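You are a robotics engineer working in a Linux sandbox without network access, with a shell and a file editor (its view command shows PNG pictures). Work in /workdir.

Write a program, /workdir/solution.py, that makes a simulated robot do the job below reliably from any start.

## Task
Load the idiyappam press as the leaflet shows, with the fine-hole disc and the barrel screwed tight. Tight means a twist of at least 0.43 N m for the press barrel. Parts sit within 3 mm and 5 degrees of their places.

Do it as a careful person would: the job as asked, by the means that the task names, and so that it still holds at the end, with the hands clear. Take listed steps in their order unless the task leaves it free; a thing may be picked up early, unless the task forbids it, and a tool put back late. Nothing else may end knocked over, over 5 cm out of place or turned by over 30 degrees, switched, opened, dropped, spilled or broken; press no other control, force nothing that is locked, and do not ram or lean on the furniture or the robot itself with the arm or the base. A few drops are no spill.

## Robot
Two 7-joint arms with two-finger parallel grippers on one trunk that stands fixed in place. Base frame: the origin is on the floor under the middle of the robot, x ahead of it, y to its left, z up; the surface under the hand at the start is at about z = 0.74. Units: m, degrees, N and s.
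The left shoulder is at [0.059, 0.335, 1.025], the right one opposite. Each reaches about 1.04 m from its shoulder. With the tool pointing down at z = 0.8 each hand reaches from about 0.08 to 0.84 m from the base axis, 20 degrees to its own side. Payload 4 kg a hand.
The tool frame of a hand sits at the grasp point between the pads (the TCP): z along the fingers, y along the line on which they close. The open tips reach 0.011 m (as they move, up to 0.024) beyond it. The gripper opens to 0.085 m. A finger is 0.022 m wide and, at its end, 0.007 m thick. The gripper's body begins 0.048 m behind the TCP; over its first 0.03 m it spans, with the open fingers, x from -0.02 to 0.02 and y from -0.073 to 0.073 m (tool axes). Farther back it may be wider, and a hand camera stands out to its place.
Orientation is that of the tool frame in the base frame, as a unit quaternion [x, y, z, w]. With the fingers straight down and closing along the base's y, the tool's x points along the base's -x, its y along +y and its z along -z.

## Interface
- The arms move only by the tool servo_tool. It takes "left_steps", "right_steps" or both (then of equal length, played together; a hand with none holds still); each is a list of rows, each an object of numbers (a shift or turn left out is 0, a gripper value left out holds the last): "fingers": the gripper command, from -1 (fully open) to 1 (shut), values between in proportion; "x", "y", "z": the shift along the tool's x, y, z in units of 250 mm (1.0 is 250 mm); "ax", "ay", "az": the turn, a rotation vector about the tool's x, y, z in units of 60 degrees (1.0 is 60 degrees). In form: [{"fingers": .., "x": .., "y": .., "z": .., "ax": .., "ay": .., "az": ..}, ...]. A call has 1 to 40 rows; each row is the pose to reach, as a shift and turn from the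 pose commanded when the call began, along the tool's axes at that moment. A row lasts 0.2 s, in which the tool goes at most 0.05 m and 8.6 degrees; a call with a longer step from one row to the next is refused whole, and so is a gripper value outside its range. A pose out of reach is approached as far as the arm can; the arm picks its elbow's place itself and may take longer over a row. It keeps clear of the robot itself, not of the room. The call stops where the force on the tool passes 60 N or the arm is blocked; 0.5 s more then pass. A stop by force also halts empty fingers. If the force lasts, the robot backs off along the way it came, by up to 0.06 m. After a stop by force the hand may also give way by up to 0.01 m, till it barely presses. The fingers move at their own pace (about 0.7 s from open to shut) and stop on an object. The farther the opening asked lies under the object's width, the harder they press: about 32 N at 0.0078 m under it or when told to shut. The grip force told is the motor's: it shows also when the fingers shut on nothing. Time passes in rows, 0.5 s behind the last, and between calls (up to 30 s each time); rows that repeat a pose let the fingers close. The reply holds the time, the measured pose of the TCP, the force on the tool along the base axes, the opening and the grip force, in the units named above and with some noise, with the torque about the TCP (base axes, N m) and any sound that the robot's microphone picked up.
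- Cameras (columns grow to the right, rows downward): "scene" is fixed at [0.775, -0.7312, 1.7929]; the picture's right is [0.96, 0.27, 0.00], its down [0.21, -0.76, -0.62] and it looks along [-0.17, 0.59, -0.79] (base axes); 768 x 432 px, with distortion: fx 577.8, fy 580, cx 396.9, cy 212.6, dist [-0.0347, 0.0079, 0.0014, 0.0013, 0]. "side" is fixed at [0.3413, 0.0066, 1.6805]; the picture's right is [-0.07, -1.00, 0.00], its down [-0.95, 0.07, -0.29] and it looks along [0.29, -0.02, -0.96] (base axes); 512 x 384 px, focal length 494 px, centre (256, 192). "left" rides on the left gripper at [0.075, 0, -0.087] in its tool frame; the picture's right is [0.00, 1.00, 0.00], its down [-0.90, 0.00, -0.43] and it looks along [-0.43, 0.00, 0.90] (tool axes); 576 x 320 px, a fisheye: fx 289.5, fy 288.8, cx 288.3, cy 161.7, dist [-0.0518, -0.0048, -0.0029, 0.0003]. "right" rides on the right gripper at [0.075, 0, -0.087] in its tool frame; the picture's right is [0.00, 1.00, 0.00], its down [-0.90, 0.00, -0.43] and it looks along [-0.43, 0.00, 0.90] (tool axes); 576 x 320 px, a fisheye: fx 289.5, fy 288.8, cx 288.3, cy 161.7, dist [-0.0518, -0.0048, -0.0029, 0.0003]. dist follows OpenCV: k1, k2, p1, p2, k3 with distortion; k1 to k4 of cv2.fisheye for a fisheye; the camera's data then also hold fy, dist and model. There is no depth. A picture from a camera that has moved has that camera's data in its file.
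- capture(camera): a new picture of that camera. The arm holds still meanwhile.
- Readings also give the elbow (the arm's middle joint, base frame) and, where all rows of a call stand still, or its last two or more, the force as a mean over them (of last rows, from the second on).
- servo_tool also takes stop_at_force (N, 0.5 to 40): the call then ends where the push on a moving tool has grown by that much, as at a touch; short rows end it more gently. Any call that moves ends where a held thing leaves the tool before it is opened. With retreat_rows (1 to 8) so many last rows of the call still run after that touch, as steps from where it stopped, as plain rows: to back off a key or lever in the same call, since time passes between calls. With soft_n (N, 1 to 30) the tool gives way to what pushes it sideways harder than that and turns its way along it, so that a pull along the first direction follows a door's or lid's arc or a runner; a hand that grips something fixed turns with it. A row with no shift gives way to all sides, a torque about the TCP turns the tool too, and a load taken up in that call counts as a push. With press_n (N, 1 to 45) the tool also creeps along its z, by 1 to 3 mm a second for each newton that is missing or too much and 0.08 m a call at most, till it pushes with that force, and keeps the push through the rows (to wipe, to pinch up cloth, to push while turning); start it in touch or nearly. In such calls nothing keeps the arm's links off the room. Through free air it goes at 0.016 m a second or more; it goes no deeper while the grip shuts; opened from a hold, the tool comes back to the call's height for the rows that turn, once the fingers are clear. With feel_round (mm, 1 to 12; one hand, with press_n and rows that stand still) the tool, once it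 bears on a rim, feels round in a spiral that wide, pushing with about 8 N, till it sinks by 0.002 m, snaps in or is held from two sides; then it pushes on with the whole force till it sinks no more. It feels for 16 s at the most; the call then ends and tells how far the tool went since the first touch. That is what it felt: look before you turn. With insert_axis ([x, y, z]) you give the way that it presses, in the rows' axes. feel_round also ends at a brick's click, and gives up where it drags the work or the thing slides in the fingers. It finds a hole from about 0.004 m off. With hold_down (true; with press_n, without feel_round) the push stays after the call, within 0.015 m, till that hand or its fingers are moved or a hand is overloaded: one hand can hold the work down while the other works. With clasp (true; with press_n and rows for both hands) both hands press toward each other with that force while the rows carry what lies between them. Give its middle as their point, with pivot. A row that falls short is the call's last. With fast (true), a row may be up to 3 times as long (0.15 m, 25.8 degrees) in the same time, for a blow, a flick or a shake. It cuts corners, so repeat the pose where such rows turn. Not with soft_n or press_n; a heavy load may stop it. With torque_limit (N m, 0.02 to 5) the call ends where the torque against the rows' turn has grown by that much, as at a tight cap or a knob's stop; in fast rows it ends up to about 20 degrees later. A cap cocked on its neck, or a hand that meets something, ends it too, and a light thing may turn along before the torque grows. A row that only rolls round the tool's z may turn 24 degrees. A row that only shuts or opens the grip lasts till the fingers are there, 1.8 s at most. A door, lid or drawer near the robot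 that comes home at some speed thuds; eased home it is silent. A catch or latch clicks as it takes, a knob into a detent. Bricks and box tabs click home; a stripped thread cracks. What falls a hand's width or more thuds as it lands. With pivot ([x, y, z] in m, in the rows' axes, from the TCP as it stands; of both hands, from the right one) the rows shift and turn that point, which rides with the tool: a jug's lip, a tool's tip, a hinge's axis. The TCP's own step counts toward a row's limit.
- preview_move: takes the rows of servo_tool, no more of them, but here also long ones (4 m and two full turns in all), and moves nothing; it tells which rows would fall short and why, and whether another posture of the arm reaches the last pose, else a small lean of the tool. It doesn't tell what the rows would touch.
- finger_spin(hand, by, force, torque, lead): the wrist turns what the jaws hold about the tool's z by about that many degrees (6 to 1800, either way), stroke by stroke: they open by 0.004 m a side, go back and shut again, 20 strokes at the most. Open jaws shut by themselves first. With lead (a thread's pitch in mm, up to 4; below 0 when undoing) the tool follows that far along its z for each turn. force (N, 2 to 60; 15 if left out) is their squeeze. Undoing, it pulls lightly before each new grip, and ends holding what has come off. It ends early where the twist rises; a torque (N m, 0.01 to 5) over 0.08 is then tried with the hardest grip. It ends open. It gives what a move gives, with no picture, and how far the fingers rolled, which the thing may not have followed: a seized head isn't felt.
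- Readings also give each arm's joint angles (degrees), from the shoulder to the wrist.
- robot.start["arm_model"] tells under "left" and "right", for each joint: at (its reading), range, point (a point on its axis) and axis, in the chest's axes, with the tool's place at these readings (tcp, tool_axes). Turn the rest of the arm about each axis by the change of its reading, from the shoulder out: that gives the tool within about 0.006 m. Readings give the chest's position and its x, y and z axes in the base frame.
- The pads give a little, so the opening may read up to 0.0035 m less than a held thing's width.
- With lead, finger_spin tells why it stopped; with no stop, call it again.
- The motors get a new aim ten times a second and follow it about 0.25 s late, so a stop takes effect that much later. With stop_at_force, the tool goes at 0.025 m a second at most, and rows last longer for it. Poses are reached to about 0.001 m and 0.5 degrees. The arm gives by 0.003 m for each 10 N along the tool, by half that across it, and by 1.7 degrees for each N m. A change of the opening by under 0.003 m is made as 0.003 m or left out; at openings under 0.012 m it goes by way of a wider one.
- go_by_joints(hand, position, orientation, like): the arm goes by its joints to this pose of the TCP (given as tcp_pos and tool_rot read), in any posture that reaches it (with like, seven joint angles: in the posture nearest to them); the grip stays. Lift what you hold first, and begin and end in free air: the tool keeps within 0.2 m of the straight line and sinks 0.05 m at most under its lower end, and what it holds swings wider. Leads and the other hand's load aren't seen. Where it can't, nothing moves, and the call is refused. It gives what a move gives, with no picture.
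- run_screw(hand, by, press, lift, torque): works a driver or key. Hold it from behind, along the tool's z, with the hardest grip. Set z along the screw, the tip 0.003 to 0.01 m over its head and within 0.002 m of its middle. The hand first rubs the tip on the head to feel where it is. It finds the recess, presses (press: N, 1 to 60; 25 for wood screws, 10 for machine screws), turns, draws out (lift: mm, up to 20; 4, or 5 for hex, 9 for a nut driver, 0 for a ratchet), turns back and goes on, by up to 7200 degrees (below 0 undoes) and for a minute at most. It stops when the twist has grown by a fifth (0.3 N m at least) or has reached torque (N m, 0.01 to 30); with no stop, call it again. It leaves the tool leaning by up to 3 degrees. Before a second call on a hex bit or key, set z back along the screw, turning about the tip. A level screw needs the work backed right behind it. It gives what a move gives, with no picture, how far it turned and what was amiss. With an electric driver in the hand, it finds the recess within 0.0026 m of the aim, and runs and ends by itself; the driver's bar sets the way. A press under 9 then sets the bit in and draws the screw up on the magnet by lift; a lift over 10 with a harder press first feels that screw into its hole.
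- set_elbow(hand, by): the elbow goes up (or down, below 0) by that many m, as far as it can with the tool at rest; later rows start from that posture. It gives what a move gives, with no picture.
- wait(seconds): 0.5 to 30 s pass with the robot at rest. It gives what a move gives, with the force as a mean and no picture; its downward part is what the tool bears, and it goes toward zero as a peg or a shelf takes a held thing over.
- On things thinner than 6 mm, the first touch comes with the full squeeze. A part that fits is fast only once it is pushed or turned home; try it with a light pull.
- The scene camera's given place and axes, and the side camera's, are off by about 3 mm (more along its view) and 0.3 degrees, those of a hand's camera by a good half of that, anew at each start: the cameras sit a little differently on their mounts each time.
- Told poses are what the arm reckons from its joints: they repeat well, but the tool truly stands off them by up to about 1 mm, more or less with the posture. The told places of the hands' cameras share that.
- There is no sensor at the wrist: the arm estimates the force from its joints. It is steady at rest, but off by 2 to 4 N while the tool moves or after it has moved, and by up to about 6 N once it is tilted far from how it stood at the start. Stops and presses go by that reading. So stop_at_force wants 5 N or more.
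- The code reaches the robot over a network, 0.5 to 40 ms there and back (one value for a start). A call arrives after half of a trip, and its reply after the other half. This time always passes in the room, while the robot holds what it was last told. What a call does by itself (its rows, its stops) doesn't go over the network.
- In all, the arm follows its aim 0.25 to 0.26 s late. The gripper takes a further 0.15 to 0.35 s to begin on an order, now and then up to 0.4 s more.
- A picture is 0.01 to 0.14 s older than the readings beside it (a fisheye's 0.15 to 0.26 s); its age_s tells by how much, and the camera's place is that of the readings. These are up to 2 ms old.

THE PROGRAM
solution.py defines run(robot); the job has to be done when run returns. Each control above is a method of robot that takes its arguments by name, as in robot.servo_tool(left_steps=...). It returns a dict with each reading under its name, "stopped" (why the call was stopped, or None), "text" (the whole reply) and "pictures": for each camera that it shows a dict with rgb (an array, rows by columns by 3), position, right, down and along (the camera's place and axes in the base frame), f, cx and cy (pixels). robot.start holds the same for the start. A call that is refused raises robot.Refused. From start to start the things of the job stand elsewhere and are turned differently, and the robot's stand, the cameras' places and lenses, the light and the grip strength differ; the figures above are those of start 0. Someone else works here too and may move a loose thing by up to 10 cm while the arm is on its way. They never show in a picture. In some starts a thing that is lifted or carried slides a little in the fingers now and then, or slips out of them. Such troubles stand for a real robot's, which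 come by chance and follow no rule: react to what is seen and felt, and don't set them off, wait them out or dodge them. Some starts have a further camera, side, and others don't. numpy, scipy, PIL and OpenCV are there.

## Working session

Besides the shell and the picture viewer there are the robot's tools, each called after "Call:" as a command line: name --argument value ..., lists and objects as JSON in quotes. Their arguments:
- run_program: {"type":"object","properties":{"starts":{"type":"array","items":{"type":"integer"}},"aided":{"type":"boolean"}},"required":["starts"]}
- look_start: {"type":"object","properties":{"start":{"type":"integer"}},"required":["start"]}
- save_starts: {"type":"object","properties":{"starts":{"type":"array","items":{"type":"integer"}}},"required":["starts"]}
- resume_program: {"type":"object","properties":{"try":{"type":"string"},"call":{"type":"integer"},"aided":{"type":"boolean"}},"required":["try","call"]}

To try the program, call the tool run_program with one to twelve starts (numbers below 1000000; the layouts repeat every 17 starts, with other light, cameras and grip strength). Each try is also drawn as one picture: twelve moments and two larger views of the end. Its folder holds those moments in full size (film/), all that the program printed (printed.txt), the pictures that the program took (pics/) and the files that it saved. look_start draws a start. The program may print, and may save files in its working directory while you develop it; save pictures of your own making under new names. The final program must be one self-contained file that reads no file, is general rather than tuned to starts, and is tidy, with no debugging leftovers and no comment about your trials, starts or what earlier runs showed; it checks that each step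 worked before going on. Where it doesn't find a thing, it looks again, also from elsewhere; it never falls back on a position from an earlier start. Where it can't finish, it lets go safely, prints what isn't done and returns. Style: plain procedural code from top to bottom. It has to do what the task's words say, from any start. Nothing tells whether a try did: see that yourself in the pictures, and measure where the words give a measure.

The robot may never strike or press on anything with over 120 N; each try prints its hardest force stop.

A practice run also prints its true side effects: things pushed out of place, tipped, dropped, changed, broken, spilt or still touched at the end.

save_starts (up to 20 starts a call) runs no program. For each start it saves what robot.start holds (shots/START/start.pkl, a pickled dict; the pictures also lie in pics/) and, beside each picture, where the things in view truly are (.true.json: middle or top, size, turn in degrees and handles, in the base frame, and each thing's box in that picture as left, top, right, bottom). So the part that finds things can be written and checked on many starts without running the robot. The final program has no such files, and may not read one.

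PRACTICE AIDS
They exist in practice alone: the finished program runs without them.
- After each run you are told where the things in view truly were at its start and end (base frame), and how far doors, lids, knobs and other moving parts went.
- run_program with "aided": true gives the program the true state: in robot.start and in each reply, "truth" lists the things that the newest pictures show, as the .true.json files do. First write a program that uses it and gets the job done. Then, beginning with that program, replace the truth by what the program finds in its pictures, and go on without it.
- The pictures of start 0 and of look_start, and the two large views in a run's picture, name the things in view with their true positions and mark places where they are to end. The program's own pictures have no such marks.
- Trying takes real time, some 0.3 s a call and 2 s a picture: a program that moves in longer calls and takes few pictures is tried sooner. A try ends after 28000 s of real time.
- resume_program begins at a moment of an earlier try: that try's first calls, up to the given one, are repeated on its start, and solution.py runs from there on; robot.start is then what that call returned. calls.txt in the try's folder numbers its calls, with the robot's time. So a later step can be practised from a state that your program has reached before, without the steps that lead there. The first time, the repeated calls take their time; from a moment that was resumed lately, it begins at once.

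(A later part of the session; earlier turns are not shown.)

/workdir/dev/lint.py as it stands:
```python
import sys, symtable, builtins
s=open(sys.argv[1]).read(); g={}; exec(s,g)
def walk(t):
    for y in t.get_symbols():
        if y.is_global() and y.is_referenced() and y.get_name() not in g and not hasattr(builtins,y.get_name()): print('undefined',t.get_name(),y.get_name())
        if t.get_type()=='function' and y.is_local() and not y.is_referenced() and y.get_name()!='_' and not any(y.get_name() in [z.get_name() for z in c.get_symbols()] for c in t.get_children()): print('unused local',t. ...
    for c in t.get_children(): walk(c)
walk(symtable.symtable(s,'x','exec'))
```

```bash
cd /workdir/dev/src; cat motion.py vision.py job.py > /workdir/solution.py; cd /workdir; python dev/lint.py solution.py | head -30; wc solution.py; python -c "import ast;ast.parse(open('solution.py').read())"; grep -n "open(\|truth\|pickle\|imwrite\|\.save" solution.py
```

```text
unused local colours_at v
unused local genexpr .0
unused local prepare tip
unused local prepare side
unused local prepare y
unused local prepare z
unused local genexpr .0
unused local genexpr i
unused local genexpr .0
unused local genexpr .0
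unused local stances shape
unused local genexpr .0
unused local genexpr .0
unused local bare_places radius
unused local bare_places patch
unused local genexpr .0
unused local obstacles left_out
unused local genexpr .0
unused local grasp_pose middle
unused local genexpr .0
unused local genexpr .0
unused local genexpr .0
unused local still_held give
unused local route size
unused local genexpr .0
unused local genexpr .0
unused local genexpr .0
unused local stands_in hand
unused local stands_in across
unused local genexpr .0
 1242  6986 57287 solution.py
```

```bash
cd /workdir; sed -n 1,420p solution.py
```

```text
"""Load the idiyappam press: ring, fine-hole disc, barrel screwed tight, dough, plunger in line with the handles.

The parts are found by fitting their outlines in the hand cameras' pictures.
A pose is (x, y, z, yaw, lean toward x, lean toward y) of the TCP, in m and degrees; all angles 0 means fingers down.
A part's place is its middle and its axes, z along its length and x along its handles.
"""
import cv2
import numpy as np
from scipy.spatial.transform import Rotation

# What the program knows at the moment: the last reply, the hands' aims, the parts' places and what is held.
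now = {}


# ---------------------------------------------------------------- moving the hands

DOWN = np.diag([-1.0, 1.0, -1.0])
SHOULDER = {'left': np.array([0.059, 0.335, 1.025]), 'right': np.array([0.059, -0.335, 1.025])}
SIDE = {'left': 1, 'right': -1}
WRIST_TO_TCP = 0.3095
REACH = 0.722
OPEN = 0.085


def heading(degrees):
    return np.array([np.cos(np.radians(degrees)), np.sin(np.radians(degrees))])


def bearing(v):
    return np.degrees(np.arctan2(v[1], v[0]))


def nearest(angle, wanted, period=360.0):
    """The angle, give or take whole periods, that lies nearest to the wanted one."""
    return wanted + (angle - wanted + period / 2) % period - period / 2


def pose_of(xy, z, yaw, lean=(0.0, 0.0)):
    return np.array([xy[0], xy[1], z, yaw, lean[0], lean[1]], float)


def axes_of(pose):
    lean = Rotation.from_rotvec([pose[5], -pose[4], 0.0], degrees=True)
    return (lean * Rotation.from_euler('z', pose[3], degrees=True)).as_matrix() @ DOWN


def reading(hand, name):
    return np.array(now['reply'][hand + '_' + name], float)


def measured(hand):
    """The hand's pose as the readings have it."""
    axes = Rotation.from_quat(reading(hand, 'tool_rot')).as_matrix()
    out = axes[:2, 2]
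    lean = np.degrees(np.arctan2(np.linalg.norm(out), -axes[2, 2])) * out / (np.linalg.norm(out) + 1e-12)
    flat = axes_of(pose_of((0, 0), 0, 0, lean)) @ DOWN
    yaw = bearing((flat.T @ axes @ DOWN)[:2, 0])
    place = reading(hand, 'tcp_pos')
    return pose_of(place, place[2], nearest(yaw, now['aim'][hand][3]), lean)


def tip_length(gap):
    """How far the fingertips reach beyond the TCP at this opening."""
    return np.sqrt(0.057 ** 2 - (gap / 2 - 0.0055) ** 2) - 0.0324


def in_reach(hand, pose, point=(0.0, 0.0, 0.0)):
    """The pose that brings this point of the tool to the given one, leaning outward just as far as the arm needs."""
    pose = pose.copy()
    out = pose[:2] - SHOULDER[hand][:2]
    for _ in range(70):
        if np.linalg.norm(pose[:3] - axes_of(pose) @ np.add(point, [0, 0, WRIST_TO_TCP]) - SHOULDER[hand]) < REACH:
            break
        pose[4:] += 0.5 * out / np.linalg.norm(out)
    pose[:3] -= axes_of(pose) @ point
    return pose


def play(hand, poses, gap=None, **options):
    """Play the poses as the rows of one call; tell whether it ran to its end."""
    start = now['aim'][hand]
    back = axes_of(start).T
    rows = []
    for pose in poses:
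        if np.allclose(pose[4:], start[4:]):
            turn = np.array([0.0, 0.0, start[3] - pose[3]])
        else:
            turn = Rotation.from_matrix(back @ axes_of(pose)).as_rotvec(degrees=True)
        values = np.r_[back @ (pose[:3] - start[:3]) / 0.25, turn / 60]
        rows.append(dict(zip(('x', 'y', 'z', 'ax', 'ay', 'az'), values.tolist())))
        if gap is not None:
            rows[-1]['fingers'] = float(np.clip(1 - 2 * gap / OPEN, -1, 1))
    now['reply'] = now['robot'].servo_tool(**{hand + '_steps': rows}, **options)
    now['aim'][hand] = poses[-1].copy()
    if now['reply']['stopped']:
        now['aim'][hand] = measured(hand)
    return not now['reply']['stopped']


def glide(hand, goal, speed=0.2, gap=None, spin=40.0, **options):
    """Go to the goal in a straight line; tell whether nothing stopped the hand."""
    start = now['aim'][hand].copy()
    change = goal - start
    if not np.allclose(change[[0, 1, 2, 4, 5]], 0):
        spin = min(spin, 40.0)
    seconds = max(np.linalg.norm(change[:3]) / speed, (abs(change[3]) + np.linalg.norm(change[4:])) / spin)
    count = max(1, int(np.ceil(seconds / 0.2)))
    poses = [start + change * (i + 1) / count for i in range(count)] + [goal]
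    most = 40 if np.allclose(change[4:], 0) else 20
    for first in range(0, len(poses), most):
        if not play(hand, poses[first:first + most], gap, **options):
            return False
    return True


def move(hand, goal, speed=0.2, gap=None, **options):
    """Glide to the goal and correct until the readings agree; tell whether the hand is there."""
    for _ in range(3):
        if not glide(hand, goal, speed, gap, **options):
            return False
        actual = measured(hand)
        if np.linalg.norm((actual - goal)[:3]) < 0.0016 and np.abs(actual - goal)[3:].max() < 1.2:
            return True
        now['aim'][hand] = actual
    return np.linalg.norm((actual - goal)[:3]) < 0.004


def shifted(hand, dz=0.0, dyaw=0.0):
    return now['aim'][hand] + [0, 0, dz, dyaw, 0, 0]


def fingers(hand, gap):
    """Ask for this opening; give the one reached."""
    play(hand, [now['aim'][hand]] * 3, gap)
    return float(reading(hand, 'finger_gap'))


def tuck_elbow(hand):
    """Bring the elbow back up where turning the wrist has swung it out."""
    out = now['aim'][hand][:2] - SHOULDER[hand][:2]
    if (reading(hand, 'elbow') - SHOULDER[hand])[:2] @ heading(bearing(out) + 90 * SIDE[hand]) > 0.08:
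        now['reply'] = now['robot'].set_elbow(hand=hand, by=0.3)


def take_posture(hand, pose, like=(-13, 31, -49, 82, 23, 79, 143)):
    """Go to the pose by the joints; where the arm finds no way there, aim a little higher."""
    for rise in np.linspace(0, 0.035, 8):
        try:
            now['reply'] = now['robot'].go_by_joints(
                hand=hand, position=(pose[:3] + [0, 0, rise]).tolist(), like=list(like),
                orientation=Rotation.from_matrix(axes_of(pose)).as_quat().tolist())
        except now['robot'].Refused:
            continue
        now['aim'][hand] = pose.copy()
        now['aim'][hand] = measured(hand)
        return
    raise RuntimeError(f'the {hand} arm finds no way to its posture')


# ---------------------------------------------------------------- outlines in pictures

TABLE = 0.74
UP = np.array([0.0, 0.0, 1.0])
# Radii and heights about each part's middle; the press is the barrel with the ring on its foot.
SHAPE = {
    'ring': dict(height=0.022, top=(0.0283, 0.0108), side=0.0284, foot=(0.0283, -0.0096), bore=0.0254),
    'disc': dict(height=0.002, top=(0.0246, 0.001), side=0.0245, foot=(0.0242, -0.001)),
    'barrel': dict(height=0.095, top=(0.0256, 0.0475), side=0.025, foot=(0.0252, -0.045), bore=0.0225, handle=0.034, tip=0.0738),
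    'dough': dict(height=0.052, top=(0.0178, 0.024), side=0.0182, foot=(0.0178, -0.022)),
    'plunger': dict(height=0.102, top=(0.0214, 0.051), side=0.0207, foot=(0.0205, -0.0503), handle=0.0399, tip=0.0715),
}
SHAPE['press'] = dict(SHAPE['barrel'], foot=(0.0283, -0.054))
HIDDEN, SHARP, FAINT = 0, 1, 2
GOLD, WHITE, LIGHT, CLEAR = 0, 1, 2, 3


def unit(v):
    return v / (np.linalg.norm(v, axis=-1, keepdims=True) + 1e-12)


def turned(yaw):
    return Rotation.from_rotvec(np.multiply.outer(yaw, UP), degrees=True).as_matrix()


def circle(radius, z, count):
    angle = np.arange(count) * 2 * np.pi / count
    return np.stack([radius * np.cos(angle), radius * np.sin(angle), z + 0 * angle], -1)


def project(picture, points):
    """The column and row at which the fisheye shows these points."""
    x, y, z = np.moveaxis((points - picture['position']) @ picture['axes'], -1, 0)
    radius = np.hypot(x, y) + 1e-12
    angle = np.arctan2(radius, z)
    scale = angle * np.polyval(np.r_[picture['dist'][::-1], 1.0], angle ** 2) / radius
    return picture['f'] * x * scale + picture['cx'] - 0.5, picture['fy'] * y * scale + picture['cy'] - 0.5


def colours_at(picture, points):
    u, v = (w.reshape(-1, w.shape[-1]).astype(np.float32) for w in project(picture, points))
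    rows = [cv2.remap(picture['colours'], u[i:i + 30000], v[i:i + 30000], cv2.INTER_LINEAR,
                      borderMode=cv2.BORDER_REPLICATE) for i in range(0, len(u), 30000)]
    return np.concatenate(rows).reshape(points.shape[:-1] + (4,))


def prepare(picture, table_colour, tool, gap):
    """Add to the picture how golden, white and light each pixel is beside the table, and whether it is clear of the fingers."""
    log = np.log(cv2.GaussianBlur(picture['rgb'] * (128 / table_colour), (0, 0), 0.7) + 15)
    red, green, blue = np.moveaxis(log, -1, 0)
    clear = np.zeros(red.shape, np.uint8)
    cv2.circle(clear, (int(picture['cx']), int(picture['cy'])), 280, 1, -1)
    clear[:2] = clear[-2:] = 0
    tip = tip_length(gap)
    for side in (-1, 1):
        for x, y, z in (((-0.011, 0.011), (0.0, 0.009), (-0.05, 0.0)), ((-0.018, 0.018), (0.002, 0.04), (-0.09, -0.047))):
            box = np.array([[a, side * (gap / 2 + b), tip + c] for a in x for b in y for c in z])
            corners = np.stack(project(picture, tool[:3] + box @ axes_of(tool).T), -1)
            cv2.fillConvexPoly(clear, cv2.convexHull(corners.round().astype(np.int32)), 0)
    white = 2 * (red + blue) - 4 * green - 2 * np.maximum(np.abs(red - blue) - 0.2, 0)
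    glare = np.clip((cv2.GaussianBlur(picture['rgb'][..., :2].min(-1).astype(float), (0, 0), 0.7) - 225) / 20, 0, 1)
    gold = red - blue + glare * np.maximum(0.7 - red + blue, 0)
    picture['colours'] = np.dstack([gold, np.maximum(1.6 * white, -0.7), log.mean(-1), clear]).astype(np.float32)
    return picture


def end_edge(radius, z, side, eye, count=48):
    """The rim of a cylinder's end, as points, tangents, outward directions and the kind of edge that the eye sees."""
    radial = circle(1.0, 0.0, count)
    faces_seen = (eye @ radial.T > radius) * 1 + (side * (eye[..., 2:] - z) > 0)
    return [radius * radial + z * UP, np.cross(UP, radial), radial + side * UP, faces_seen]


def side_edges(radius, low, high, eye, count, kind):
    """The two lines at which a cylinder's side passes out of the eye's sight."""
    distance = np.hypot(eye[..., :1], eye[..., 1:2])
    spread = np.arccos(np.minimum(1, radius / distance)) * np.repeat([-1, 1], count)
    angle = np.arctan2(eye[..., 1:2], eye[..., :1]) + spread
    radial = np.stack([np.cos(angle), np.sin(angle), 0 * angle], -1)
    heights = np.tile(np.linspace(low, high, count + 2)[1:-1], 2)
    return [radius * radial + heights[:, None] * UP, UP, radial, np.where(spread != 0, kind, HIDDEN)]


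def outline(part, centre, axes, eye, handles=True):
    """The part's edges as the eye sees them: points, directions across them, kinds and distances."""
    shape = SHAPE[part]
    local_eye = np.einsum('...j,...jk->...k', eye - centre, axes)
    mirror = 'handle' in shape
    top, foot = end_edge(*shape['top'], 1, local_eye), end_edge(*shape['foot'], -1, local_eye)
    if mirror:
        top[3] = np.minimum(top[3], SHARP)
    if part == 'plunger':
        foot[3] = np.where(foot[3], FAINT, HIDDEN)
    edges = [top, foot, side_edges(shape['side'], shape['foot'][1], shape['top'][1], local_eye,
                                   int(shape['height'] / 0.0061), FAINT if mirror else SHARP)]
    if 'bore' in shape:
        edges.append(end_edge(shape['bore'], shape['top'][1], 1, local_eye)[:3] + [np.full(48, FAINT)])
    if mirror and handles:
        for side in (-1, 1):
            frame, root = np.array([[0.0, side, 0], [0, 0, 1], [side, 0, 0]]), shape['handle'] * UP
            handle_eye = (local_eye - root) @ frame.T
            for points, tangent, outward, kind in (side_edges(0.0059, 0.04, 0.069, handle_eye, 10, SHARP),
                                                   end_edge(0.004, shape['tip'], 1, handle_eye, 20)):
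                edges.append([points @ frame + root, tangent @ frame, outward @ frame, kind * (kind == SHARP)])
    sizes = [local_eye.shape[:-1] + edge[3].shape[-1:] for edge in edges]
    points, tangent, outward = (np.concatenate([np.broadcast_to(edge[i], size + (3,)) for edge, size in zip(edges, sizes)], -2)
                                @ np.swapaxes(axes, -1, -2) for i in range(3))
    kind = np.concatenate([np.broadcast_to(edge[3], size) for edge, size in zip(edges, sizes)], -1)
    points = points + centre[..., None, :]
    across = unit(np.cross(tangent, points - eye))
    across *= np.sign(np.sum(across * outward, -1, keepdims=True))
    return points, across, kind, np.linalg.norm(points - eye, axis=-1)


def tint(part):
    return WHITE if part == 'dough' else GOLD


def match(pictures, part, centres, axes, handles=True):
    """How well the part's outline at each of these places agrees with the pictures, 1 at best."""
    total, seen = 0.0, 0.0
    for picture in pictures:
        points, across, kind, distance = outline(part, centres, axes, picture['position'], handles)
        step = across * np.maximum(2.2 * distance / picture['f'], 0.0025 if part == 'dough' else 0.001)[..., None]
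        inside, outside = colours_at(picture, points - step), colours_at(picture, points + step)
        share = (kind == SHARP) * (outside[..., CLEAR] > 0.5) / np.sum(kind == SHARP, -1, keepdims=True)
        contrast = np.clip((inside - outside)[..., tint(part)] / 0.4, -0.5, 1)
        total = total + np.sum(share * contrast, -1) * face_fits(picture, part, centres, axes)
        seen = seen + np.sum(share, -1)
    return total / np.maximum(seen, min(1.5, 0.7 * len(pictures)))


def face_fits(picture, part, centres, axes):
    """Tell the barrel's dark mouth from the plunger's bright top."""
    if 'handle' not in SHAPE[part] or np.min(axes[..., 2, 2]) < 0.7:
        return 1.0
    radius, z = SHAPE[part]['top']
    middle, rim = (np.median(colours_at(picture, centres[..., None, :] + circle(r, z, 12) @ np.swapaxes(axes, -1, -2))[..., LIGHT], -1)
                   for r in (0.4 * radius, 0.94 * radius))
    hollow = np.clip((rim - middle - 0.1) / 0.3, 0, 1)
    return 1 - 0.4 * (hollow if part == 'plunger' else 1 - hollow)


def fine_holes(picture, centre, axes):
    """How strongly small dark dots show all round the face of a disc."""
    points = np.array([circle(radius, 0.001, 120) for radius in np.linspace(0.008, 0.017, 19)])
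    values = colours_at(picture, centre + points @ axes.T)
    dots = cv2.morphologyEx(values[..., LIGHT].copy(), cv2.MORPH_BLACKHAT, np.ones((9, 13), np.uint8)) * values[..., CLEAR]
    distance = np.linalg.norm(centre - picture['position'])
    return np.sort(dots.reshape(19, 8, 15).max((0, 2)))[2] * (distance / 0.2) ** 2


def search(pictures, part, stances, around, reach, step=0.003):
    """Likely places of the part within reach of a point, the best first."""
    offsets = np.stack(np.meshgrid(*[np.arange(-reach, reach, step)] * 2), -1).reshape(-1, 2)
    places = around[:2] + offsets[np.linalg.norm(offsets, axis=1) < reach]
    places = places[(places[:, 0] > 0.3) & (places[:, 0] < 0.88)]
    radius, top = SHAPE[part]['top']
    spins = turned(np.arange(0, 180, 3) if 'handle' in SHAPE[part] else np.zeros(1))
    found = []
    for z, axes in stances:
        grid = np.c_[places, np.full(len(places), z)]
        rim = grid[:, None] + circle(0.9 * radius, top - 0.001, 12) @ axes.T
        likely = np.zeros(len(grid), bool)
        for picture in pictures:
            values = colours_at(picture, rim)
            likely |= np.sum((values[..., tint(part)] > 0.3) & (values[..., CLEAR] > 0.5), 1) >= 7
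        grid = grid[likely]
        score = match(pictures, part, grid, axes, handles=False) if len(grid) else np.zeros(1)
        for _ in range(6):
            if score.max() < 0.3:
                break
            centre = grid[score.argmax()]
            score[np.linalg.norm(grid - centre, axis=1) < 0.012] = 0
            level = np.array([way for way in axes @ spins if abs(way[2, 0]) < 0.5])
            scores = match(pictures, part, np.tile(centre, (len(level), 1)), level)
            found.append((scores.max(), centre, level[scores.argmax()]))
    return sorted(found, key=lambda item: -item[0])


def slack(shift, turn=(0, 0, 0), frame=np.eye(3)):
    """How far a fit may shift (m) and turn (degrees) a part along and about the axes of the frame."""
    return np.kron(np.eye(2), frame) * np.r_[shift, turn]


def fit(pictures, part, centre, axes, freedom, widths=(5, 4, 3, 2, 1.5, 1.2, 1.2)):
    """Shift and turn the part until its outline lies on the edges in the pictures."""
    offsets = np.arange(-12, 12.1, 0.5)
    places = (offsets[1:] + offsets[:-1]) / 2
    start_centre, start_axes, amounts = centre, axes, np.zeros(6)
    for width in np.maximum(widths, 4 if part == 'dough' else 0):
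        stiffness, pull = np.eye(6), -amounts
        for picture in pictures:
            points, across, kind, distance = outline(part, centre, axes, picture['position'])
            pixel = distance[:, None] / picture['f']
            values = colours_at(picture, points[:, None] + (across * pixel)[:, None] * offsets[:, None])
            steps = 2 * (values[:, :-1] - values[:, 1:])
            colour = np.where(kind[:, None] == SHARP, np.maximum(steps[..., tint(part)], 0), 0.5 * steps[..., tint(part)])
            near = (colour ** 2 + 0.5 * steps[..., LIGHT] ** 2) * np.exp(-0.5 * (places / width) ** 2)
            found = near @ places / (near.sum(1) + 1e-9)
            weight = near.max(1) / (near.max(1) + 0.08 ** 2) / (1 + (2 * found / width) ** 2)
            weight *= np.choose(kind, [0, 1, 0.5]) * values[:, len(offsets) // 2, CLEAR]
            lever = np.hstack([across, np.radians(np.cross(points - centre, across))]) / pixel @ freedom
            stiffness = stiffness + (lever.T * weight) @ lever
            pull = pull + (lever.T * weight) @ found
        amounts = amounts + np.linalg.solve(stiffness, pull)
        centre = start_centre + freedom[:3] @ amounts
        axes = Rotation.from_rotvec(freedom[3:] @ amounts, degrees=True).as_matrix() @ start_axes
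    return centre, axes


# ---------------------------------------------------------------- finding the parts

STANDING = np.eye(3)
LYING = np.array([[0.0, 0, 1], [1, 0, 0], [0, 1, 0]])
FLOORS = {'ring': (TABLE,), 'disc': (0.756, 0.743), 'barrel': (0.743,), 'dough': (0.743,), 'plunger': (0.743,), 'press': (0.747,)}
SURVEY = ((0.50, 0.12, 1.00), (0.63, 0.22, 1.04), (0.55, 0.28, 1.08), (0.60, 0.12, 1.10))
SEEN = 0.68


def look(hand):
    picture = dict(now['robot'].capture(camera=hand)['pictures'][hand])
    tool = measured(hand)
    picture['axes'] = np.array([picture['right'], picture['down'], picture['along']], float).T
    picture['position'] = picture['position'] + axes_of(tool) @ now['mount'][hand]
    if hand not in now['table colour']:
        strip = np.stack(np.meshgrid(np.linspace(0.42, 0.47, 8), np.linspace(-0.1, 0.2, 30) * SIDE[hand], [TABLE]), -1)
        u, v = (w.round().astype(int).ravel() for w in project(picture, strip))
        height, width = picture['rgb'].shape[:2]
        now['table colour'][hand] = np.median(picture['rgb'][v.clip(0, height - 1), u.clip(0, width - 1)], 0)
    return prepare(picture, now['table colour'][hand], tool, float(reading(hand, 'finger_gap')))


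def centre_of(part):
    return now['place'][part][0]


def tilt_of(part):
    return np.degrees(np.arccos(np.clip(now['place'][part][1][2, 2], -1, 1)))


def handles_of(part):
    return bearing(now['place'][part][1][:2, 0])


def top_of(part):
    return surface(part, *now['place'][part])[:, 2].max()


def foot_of(part):
    centre, axes = now['place'][part]
    return centre - axes[:, 2] * SHAPE[part]['height'] / 2


def stances(part):
    """The ways in which the part may rest, each as the height of its middle and its axes."""
    shape = SHAPE[part]
    ways = [(floor + shape['height'] / 2, STANDING) for floor in FLOORS[part]]
    if part in ('barrel', 'dough', 'plunger'):
        ways += [(0.742 + shape['side'], turned(yaw) @ LYING) for yaw in range(0, 180 if part == 'dough' else 360, 15)]
    return ways
```

```bash
cd /workdir; sed -n 420,840p solution.py
```

```text
    return ways


def fallen(part):
    """Whether the part is off its feet: a roll on its side, or the disc askew or down on the table or tray."""
    if part == 'disc':
        return tilt_of(part) > 7 or centre_of(part)[2] < 0.7505
    return tilt_of(part) > 45


def fine_disc(pictures, discs, close):
    """Of the discs seen, the one with the fine holes, as a list of one or none; the others are noted as spares."""
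    def holes(disc):
        amounts = [fine_holes(picture, *disc[1:]) for picture in pictures]
        doubts = sum(np.linalg.norm((disc[1] - plain)[:2]) < 0.02 for plain in now['plain'])
        return min(amounts) if close else np.mean(amounts) - 0.1 * doubts
    best = max(discs, key=holes)
    if holes(best) < (0.11 if close else 0.09):
        now['plain'] += [best[1]] if close else []
        return []
    others = now['spares'] + [centre for score, centre, _ in discs if score > 0.85]
    now['spares'] = [centre for centre in others if np.linalg.norm((centre - best[1])[:2]) > 0.02]
    now['plain'] += now['spares'] if close else []
    return [best]


def recognise(pictures, part, reach, ways=None, rise=0.003):
    """Update the part's place from the pictures; tell whether it was seen within reach of its last place."""
    last_centre, last_axes = now['place'][part]
    ways = ways or [(last_centre[2], last_axes)]
    others = [centre_of(other)[:2] for other in now['place'] if other not in (part, 'ring') and reach > 0.05]
    tip = 5 if part == 'disc' and len(pictures) == 2 and (len(ways) > 1 or fallen(part)) else 0
    rise = 0.0005 if part == 'dough' else rise
    found = []
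    for _, centre, axes in search(pictures, part, ways, last_centre, reach)[:8]:
        lying, handled = axes[2, 2] < 0.5, 'handle' in SHAPE[part]
        turn = (3, 3, 5) if lying and handled else (tip, tip, 5 * (lying or handled))
        centre, axes = fit(pictures, part, centre, axes, slack((0.01, 0.01, rise), turn))
        score = match(pictures, part, centre, axes)
        least = SEEN - 0.13 * (lying and handled and reach < 0.05)
        if score > least and all(np.linalg.norm(centre[:2] - xy) > 0.02 for xy in others):
            found.append((score, centre, axes))
    if found and part == 'disc':
        found = fine_disc(pictures, found, reach < 0.05)
    if found:
        now['place'][part] = max(found, key=lambda item: item[0])[1:]
        now['pictures'] = pictures
    return bool(found)


def bare_places(pictures, radius):
    """Places within the hands' reach where the pictures show nothing but table this far round."""
    places = np.stack(np.meshgrid(np.arange(0.39, 0.7, 0.02), np.arange(-0.34, 0.35, 0.02)), -1).reshape(-1, 2)
    patch = np.vstack([circle(share * radius, TABLE, 20) for share in (0.3, 0.65, 1)])
    values = np.array([colours_at(picture, np.c_[places, np.zeros(len(places))][:, None] + patch) for picture in pictures])
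    clear = values[..., CLEAR] > 0.5
    other = clear & ((np.abs(values[..., GOLD]) > 0.25) | (np.abs(values[..., WHITE]) > 0.55))
    return places[np.mean(other.any(0) | ~clear.any(0), 1) < 0.04]


def survey():
    """Find all the parts and the free room on the table."""
    pictures, parts = [], ('plunger', 'barrel', 'dough', 'ring', 'disc')
    for hand in SIDE:
        take_posture(hand, pose_of((0.52, 0.17 * SIDE[hand]), 1.0, 0))
    for x, y, z in SURVEY:
        for hand in SIDE:
            move(hand, pose_of((x, y * SIDE[hand]), z, 0), gap=OPEN)
            pictures.append(look(hand))
        for part in parts:
            if len(pictures) >= 4 and part not in now['place']:
                now['place'][part] = np.array([0.6, 0.0, TABLE]), STANDING
                if not recognise(pictures[-4:], part, 0.45, stances(part)[:1]):
                    del now['place'][part]
        if len(now['place']) == len(parts):
            now['bare'] = bare_places(pictures[:4], 0.04)
            return
    raise RuntimeError('not found: ' + ', '.join(part for part in parts if part not in now['place']))


def hunt(hand, part):
    """Look round the part's last place from several sides."""
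    last = centre_of(part)
    pictures = []
    for dx, dy, z, reach in ((0.02, -0.03, 0.97, 0), (-0.02, 0.06, 1.0, 0.14), (0.04, -0.06, 1.02, 0.2),
                             (-0.08, 0.0, 1.05, 0.3), (0.0, 0.12, 1.08, 0.4), (0.0, -0.12, 1.08, 0.4)):
        xy = np.clip(last[0] + dx, 0.45, 0.66), last[1] + dy
        travel(hand, pose_of(xy, z, 10 * SIDE[hand]))
        pictures = pictures[-1:] + [look(hand)]
        if reach and recognise(pictures, part, reach, stances(part)):
            return
    raise RuntimeError(f'the {part} is not to be found')


def view(hand, part, yaw, gap=None, aside=(0.0, 0.0)):
    """Take a picture from where the camera looks nearly straight down on the part."""
    centre, axes = now['place'][part]
    xy = centre[:2] + axes[:2, 2] * SHAPE[part]['height'] / 4 + 0.035 * heading(yaw) + aside
    pose = pose_of(xy, max(0.885, top_of(part) + 0.05), yaw)
    pose[:2] -= 0.0015 * in_reach(hand, pose)[4:]
    travel(hand, pose, gap)
    return look(hand)


def find(hand, part, yaw=None, gap=None):
    """Look at the part from close above; where it is not at its last place, hunt for it."""
    for _ in range(4):
        picture = view(hand, part, grasp_pose(hand, part)[3] if yaw is None else yaw, gap)
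        if recognise([picture], part, 0.015):
            return picture
        hunt(hand, part)
    raise RuntimeError(f'the {part} cannot be made out')


def calibrate(hand, yaws):
    """Work out how the hand's camera sits on its mount from views of the ring out of opposite directions."""
    make_way(hand)
    for _ in range(3):
        find(hand, 'ring', yaws[0], OPEN)
        centre = np.r_[centre_of('ring')[:2], TABLE + 0.011]
        rows, places = [], []
        for yaw, aside in ((yaws[0], 0.06), (yaws[0], -0.06), (yaws[1], 0.06), (yaws[1], -0.06)):
            travel(hand, pose_of(centre[:2] + 0.03 * heading(yaw) + aside * heading(yaw + 90), 0.83, yaw), height=0.83)
            picture = look(hand)
            seen = fit([picture], 'ring', centre, STANDING, slack((0.01, 0.01, 0)), (8, 6, 4, 3, 2, 1.5, 1.2, 1.2))[0]
            sight = seen - picture['position']
            onto_table = np.eye(3)[:2] - np.outer(sight[:2] / sight[2], UP)
            rows.append(np.hstack([np.eye(2), -onto_table @ axes_of(measured(hand))]))
            places.append(seen[:2])
        solution = np.linalg.lstsq(np.vstack(rows), np.concatenate(places), rcond=None)[0]
        if np.abs(np.vstack(rows) @ solution - np.concatenate(places)).max() < 0.001:
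            now['mount'][hand] = now['mount'][hand] + solution[2:]
            now['place']['ring'] = np.r_[solution[:2], centre[2]], STANDING
            return
    raise RuntimeError(f'the {hand} camera cannot be checked')


# ---------------------------------------------------------------- keeping clear of things

GRIP = {
    'ring': dict(depth=-0.0015, open=OPEN, shut=0.0, width=0.058, yaw=30, hand=None),
    'disc': dict(depth=-0.0165, open=0.070, shut=0.044, width=0.049, yaw=80, hand='left'),
    'barrel': dict(depth=0.017, open=0.080, shut=0.0, width=0.050, yaw=60, hand='left'),
    'dough': dict(depth=0.0075, open=0.045, shut=None, width=0.03495, yaw=30, hand='right'),
    'plunger': dict(depth=0.017, open=0.075, shut=0.0, width=0.042, yaw=60, hand='right'),
}
HANDLE_OFFSET = 32
CARRY_HEIGHT = 0.764


def surface(part, centre, axes):
    """Points spread over the part."""
    shape = SHAPE[part]
    heights = np.linspace(-0.5, 0.5, 2 + int(shape['height'] / 0.02)) * shape['height']
    points = [circle(shape['side'], z, 16) for z in heights]
    if 'handle' in shape:
        points += [circle(0.006, x, 4)[:, ::-1] + shape['handle'] * UP for x in np.linspace(-0.075, 0.075, 16)]
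    return centre + np.vstack(points) @ axes.T


def obstacles(*left_out):
    clouds = [surface(part, *place) for part, place in now['place'].items() if part not in left_out]
    return np.vstack(clouds + [surface('disc', spare, STANDING) for spare in now['spares']] + [np.zeros((1, 3))])


def room(pose, gap, points, held=None):
    """Least distance of the points from the hand coming down to this pose, and from the part that it carries."""
    x, y, z = ((points - pose[:3]) @ axes_of(pose)).T
    y, tip = np.abs(y), tip_length(gap)
    boxes = ((0.0, 0.011, gap / 2 + 0.012, tip), (0.0, 0.02, gap / 2 + 0.033, tip - 0.042),
             (0.0, 0.022, 0.064 + gap / 9, -0.048), (0.03, 0.07, 0.04, -0.065))
    least = min(np.linalg.norm(np.maximum([np.abs(x - middle) - half_x, y - half_y, z - end], 0), axis=0).min()
                for middle, half_x, half_y, end in boxes)
    if held:
        offset, frame = now['held']
        x, y, z = ((points - pose[:3] - axes_of(pose) @ offset) @ axes_of(pose) @ frame).T
        least = min(least, np.hypot(x, y).min() - SHAPE[held]['side'])
        if 'handle' in SHAPE[held]:
            beyond = [np.abs(x) - 0.075, np.abs(y) - 0.006, SHAPE[held]['handle'] - 0.03 - z]
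            least = min(least, np.linalg.norm(np.maximum(beyond, 0), axis=0).min())
    return least


def pinch_yaw(xy):
    """A heading at which the fingers get down beside a disc that lies flat: along a tray's edge and clear of the parts."""
    offsets, points = now['bare'] - xy, obstacles('disc')
    free = bearing(np.exp(-np.linalg.norm(offsets, axis=1) / 0.02) @ unit(offsets))
    yaws = free + 45 * now['misses'] + np.array([0, 20, -20, 40, -40, 60, -60, 90])
    return max(yaws, key=lambda yaw: min(room(pose_of(xy, 0.76, yaw), GRIP['disc']['open'], points), 0.003))


def grasp_pose(hand, part, near_yaw=None):
    """The way of taking the part that leaves the hand most room."""
    centre, axes = now['place'][part]
    grip, shape = GRIP[part], SHAPE[part]
    wanted = grip['yaw'] * SIDE[hand] if near_yaw is None else near_yaw
    middle = np.clip(centre[2], 0.766, 0.770) if part == 'dough' else centre[2]
    if fallen(part) and tilt_of(part) > 5.5 + (4 * now['misses'] if now['misses'] % 2 else 0):
        yaws = bearing(-axes[:2, 2]) + np.arange(-720, 721, 360 if 'handle' in shape else 180)
        poses = [pose_of(centre[:2] + 0.006 * (unit(axes[:2, 2]) if part == 'disc' else -heading(yaw)), 0.771, yaw)
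                 for yaw in yaws if -30 <= yaw * SIDE[hand] <= 330]
    else:
        yaws = wanted + np.arange(-180, 181, 10)
        if fallen(part):
            yaws = pinch_yaw(centre[:2]) + np.arange(-1080, 1081, 180)
        if 'handle' in shape:
            yaws = handles_of(part) + np.add.outer(np.arange(-540, 541, 180), [-HANDLE_OFFSET, HANDLE_OFFSET]).ravel()
        poses = [pose_of(centre, middle + shape['height'] / 2 - grip['depth'], yaw) for yaw in yaws if 0 <= yaw * SIDE[hand] <= 290]
    points = obstacles(part)
    weight = 0.00005 if near_yaw is None else 0.0002
    return max((in_reach(hand, pose) for pose in poses),
               key=lambda pose: min(room(pose, grip['open'], points), 0.018) - weight * abs(pose[3] - wanted))


def travel(hand, goal, gap=None, height=0.885):
    """Go up, across and down to the goal."""
    start = now['aim'][hand]
    height = max([height] + [top_of(part) + 0.045 for part in now['place'] if top_of(part) > 0.87])
    height += 0.075 if now['held'] else 0
    if start[2] < height - 0.002:
        move(hand, in_reach(hand, pose_of(start, height, start[3])))
    tuck_elbow(hand)
    for _ in range(3):
        turn = goal[3] - now['aim'][hand][3]
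        if abs(turn) > 60 and not np.any(now['aim'][hand][4:].round()):
            glide(hand, shifted(hand, dyaw=np.clip(turn, -120, 120)), spin=110)
            tuck_elbow(hand)
    if goal[2] < height:
        glide(hand, in_reach(hand, pose_of(goal, height, goal[3])), gap=gap)
    move(hand, in_reach(hand, goal), gap=gap)


def parked(hand):
    return pose_of((0.42, 0.32 * SIDE[hand]), 0.98, 30 * SIDE[hand])


def make_way(hand):
    """Take the other hand out of this one's way."""
    other = 'right' if hand == 'left' else 'left'
    if np.linalg.norm((now['aim'][other] - parked(other))[:3]) > 0.01:
        travel(other, parked(other))


def hand_for(part):
    y = centre_of(part)[1]
    hand = GRIP[part]['hand']
    if hand is None or y * SIDE[hand] < -0.12:
        hand = 'left' if y > 0 else 'right'
    make_way(hand)
    return hand


# ---------------------------------------------------------------- picking and carrying

SWING_YAW = {'left': 50, 'right': -80}


def set_dough_gap(hand):
    """Set the fingers a little under the dough's width, so that they slide on to it without squeezing.

    They stop on a coarse grid of openings, which shifts when they go by way of a narrow one.
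    """
    wanted = GRIP['dough']['width']
    for between in (0.044,) + (0.0, 0.003, 0.006) * 4:
        fingers(hand, between)
        fingers(hand, 0.044)
        gap = fingers(hand, wanted)
        if abs(gap - wanted) < 0.00042 and abs(fingers(hand, gap + 0.001) - gap) < 0.0003:
            return True
    return False


def slide_on_dough(hand, pose):
    """Go down over the dough in short steps as long as it gives way easily; tell whether that got deep enough."""
    start = now['aim'][hand].copy()
    if not (move(hand, shifted(hand, 0.012)) and set_dough_gap(hand) and move(hand, start, 0.05)):
        return False
    forces = []
    for step in np.linspace(start, pose, 17)[1:]:
        glide(hand, step, 0.008)
        forces.append(reading(hand, 'contact_force')[2])
        if forces[-1] - np.mean(forces[:3]) > 5.2:
            break
    return measured(hand)[2] - tip_length(GRIP['dough']['width']) < centre_of('dough')[2] + 0.002


def pinch_up_disc(hand, pose):
    """Feel for the ground beside a fallen disc and shut the fingertips along it."""
    fingers(hand, 0.056)
    touch_down(hand, pose_of(pose, 0.757, pose[3], pose[4:]), 0.005)
    now['aim'][hand][2] = measured(hand)[2]
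    if now['aim'][hand][2] - tip_length(0.056) > centre_of('disc')[2] + 0.005:
        return 0.0
    glide(hand, shifted(hand, 0.001))
    return fingers(hand, GRIP['disc']['shut'])


def close_on(hand, part, pose):
    """Go down and take the part; tell whether the fingers have it."""
    grip = GRIP[part]
    if part == 'dough':
        return slide_on_dough(hand, pose)
    if part == 'disc' and fallen(part):
        gap = pinch_up_disc(hand, pose)
    elif move(hand, pose, stop_at_force=8) or fallen(part):
        gap = fingers(hand, grip['shut'])
    else:
        return False
    return abs(gap - grip['width']) < 0.003


def pick(hand, part):
    """Take the part by its top; where it has fallen over, set it upright first."""
    grip = GRIP[part]
    now['misses'] = 0
    for _ in range(12):
        above = find(hand, part, gap=grip['open'])
        pose = grasp_pose(hand, part)
        travel(hand, pose_of(pose, top_of(part) + 0.033, pose[3]), grip['open'])
        if not recognise([above, look(hand)], part, 0.008):
            hunt(hand, part)
            continue
        pose = grasp_pose(hand, part, pose[3])
        if fallen(part) and abs(pose[3] - now['aim'][hand][3]) > 15:
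            travel(hand, pose_of(pose, top_of(part) + 0.033, pose[3]))
        move(hand, in_reach(hand, pose_of(pose, top_of(part) + 0.03, pose[3])))
        now['source'] = centre_of(part)[:2]
        lying = tilt_of(part) > 45
        if not (close_on(hand, part, pose) and (lying or take_hold(hand, part))):
            now['misses'] += 1
            release(hand, grip['open'])
        elif lying:
            stand_up(hand, part)
        elif part == 'disc' and tilt_of(part) > 7:
            now['source'] = None
            put_down(hand, part)
        else:
            return
        hunt(hand, part)
    raise RuntimeError(f'the {part} cannot be picked up')


def take_hold(hand, part):
    """Note how the part sits in the fingers, which have centred it between them, and check that."""
    centre, axes = now['place'][part]
    tool = measured(hand)
    offset, frame = axes_of(tool).T @ (centre - tool[:3]), axes_of(tool).T @ axes
    frame = Rotation.align_vectors([unit(frame[:, 2] * [1, 0, 1])], [frame[:, 2]])[0].as_matrix() @ frame
    now['grip'] = now['held'] = offset * [1, 0, 1], frame
    now['holder'] = hand, part
    return still_held(hand, part)


def likeliest_hold(picture, part, tool):
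    """Of the ways in which the part may have slid, tipped and turned in the fingers, the one that the picture shows."""
    frame, (offset, turn) = axes_of(tool), now['grip']
    long, handled = SHAPE[part]['height'] > 0.05, 'handle' in SHAPE[part]
    slides, shifts, tips = (values.ravel() for values in np.meshgrid(
        np.arange(0, 0.04 if long else 0.005, 0.002), np.arange(-3, 4) * 0.003 if handled else [0.0],
        np.arange(-30, 31, 3) if long else [0]))
    tipped = Rotation.from_rotvec(np.outer(tips, [0, 1, 0]), degrees=True).as_matrix()
    centres = tool[:3] + (tipped @ (offset + np.c_[shifts, 0 * shifts, slides])[..., None])[..., 0] @ frame.T
    axes = frame @ tipped @ turn
    cost = 2 * slides + 10 * abs(shifts) + 0.004 * abs(tips)
    kept = np.argsort(cost - match([picture], part, centres, axes, handles=False))[:250]
    kept, twists = (values.ravel() for values in np.meshgrid(kept, np.arange(-28, 29, 4) if handled else [0]))
    axes = axes[kept] @ turned(twists)
    best = np.argmax(match([picture], part, centres[kept], axes) - cost[kept] - 0.004 * abs(twists))
    return centres[kept[best]], axes[best]


def still_held(hand, part):
    """Measure how the part now sits in the fingers; tell whether it can be carried on."""
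    picture, tool = look(hand), measured(hand)
    frame, (offset, turn) = axes_of(tool), now['grip']
    give = slack((0.002, 0.002, 0.002), (0.5, 2, 3) if 'handle' in SHAPE[part] else (0.3, 1, 0), frame)
    starts = (tool[:3] + frame @ offset, frame @ turn), likeliest_hold(picture, part, tool)
    fits = [fit([picture], part, *start, give, (3, 2, 1.5, 1.2, 1.2, 1.2)) for start in starts]
    scores = [match([picture], part, *place) for place in fits]
    centre, axes = fits[int(scores[1] > scores[0] + 0.04)]
    now['pictures'] = [picture]
    seen = max(scores) > (0.35 if part == 'dough' else 0.55)
    felt = reading(hand, 'finger_gap') > GRIP[part]['width'] - 0.003
    if not felt or not (seen or 'handle' in SHAPE[part]):
        now['held'] = None
        return False
    if seen:
        now['held'] = frame.T @ (centre - tool[:3]), frame.T @ axes
    now['place'][part] = tool[:3] + frame @ now['held'][0], frame @ now['held'][1]
    return now['held'][0][2] - offset[2] < 0.011 and now['held'][1][:, 2] @ turn[:, 2] > np.cos(np.radians(9))


def holding_pose(hand, part, xy, z, yaw):
    """The hand's pose that sets the held part upright with its foot at this place."""
    offset, frame = now['held']
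    axis = axes_of(pose_of(xy, z, yaw)) @ frame[:, 2]
    lean = np.degrees(np.arctan2(axis[:2], axis[2]))
    pose = pose_of(xy, z, yaw, lean if np.linalg.norm(lean) > 0.7 else (0, 0))
    return in_reach(hand, pose, offset - frame[:, 2] * SHAPE[part]['height'] / 2)


def route(hand, part, xy, z, yaw):
    """Waypoints (x, y, yaw) for the foot of the held part that lead round the other things."""
    start, goal = np.r_[foot_of(part)[:2], now['aim'][hand][3]], np.r_[xy, yaw]
    points, step = obstacles(part), 0.03 if SHAPE[part]['height'] > 0.05 else 0.06
    below = holding_pose(hand, part, xy, z, yaw)[2]
    shifts = sorted(((dx, dy) for dx in np.arange(-5, 6) * 0.03 for dy in np.arange(-5, 6) * 0.03), key=np.linalg.norm)
    best = None
    for shift in shifts:
        via = (start + goal) / 2 + np.r_[shift, 0]
        lengths = np.linalg.norm((via - start)[:2]), np.linalg.norm((goal - via)[:2])
        if not 0.38 < via[0] < 0.76 or (best and sum(lengths) > best[0]):
            continue
        paths = [np.vstack([np.linspace(a, b, 1 + max(1, int(np.ceil(length / size))))[1:]
                            for a, b, length in ((start, via, lengths[0]), (via, goal, lengths[1]))]) for size in (0.01, step)]
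        cramp = sum(max(0, 0.015 - room(pose_of(p, below, p[2]), GRIP[part]['width'], points, part)) for p in paths[0])
        if best is None or sum(lengths) + 10 * cramp < best[0]:
            best = sum(lengths) + 10 * cramp, paths[1]
    return best[1] if best else [goal]
```

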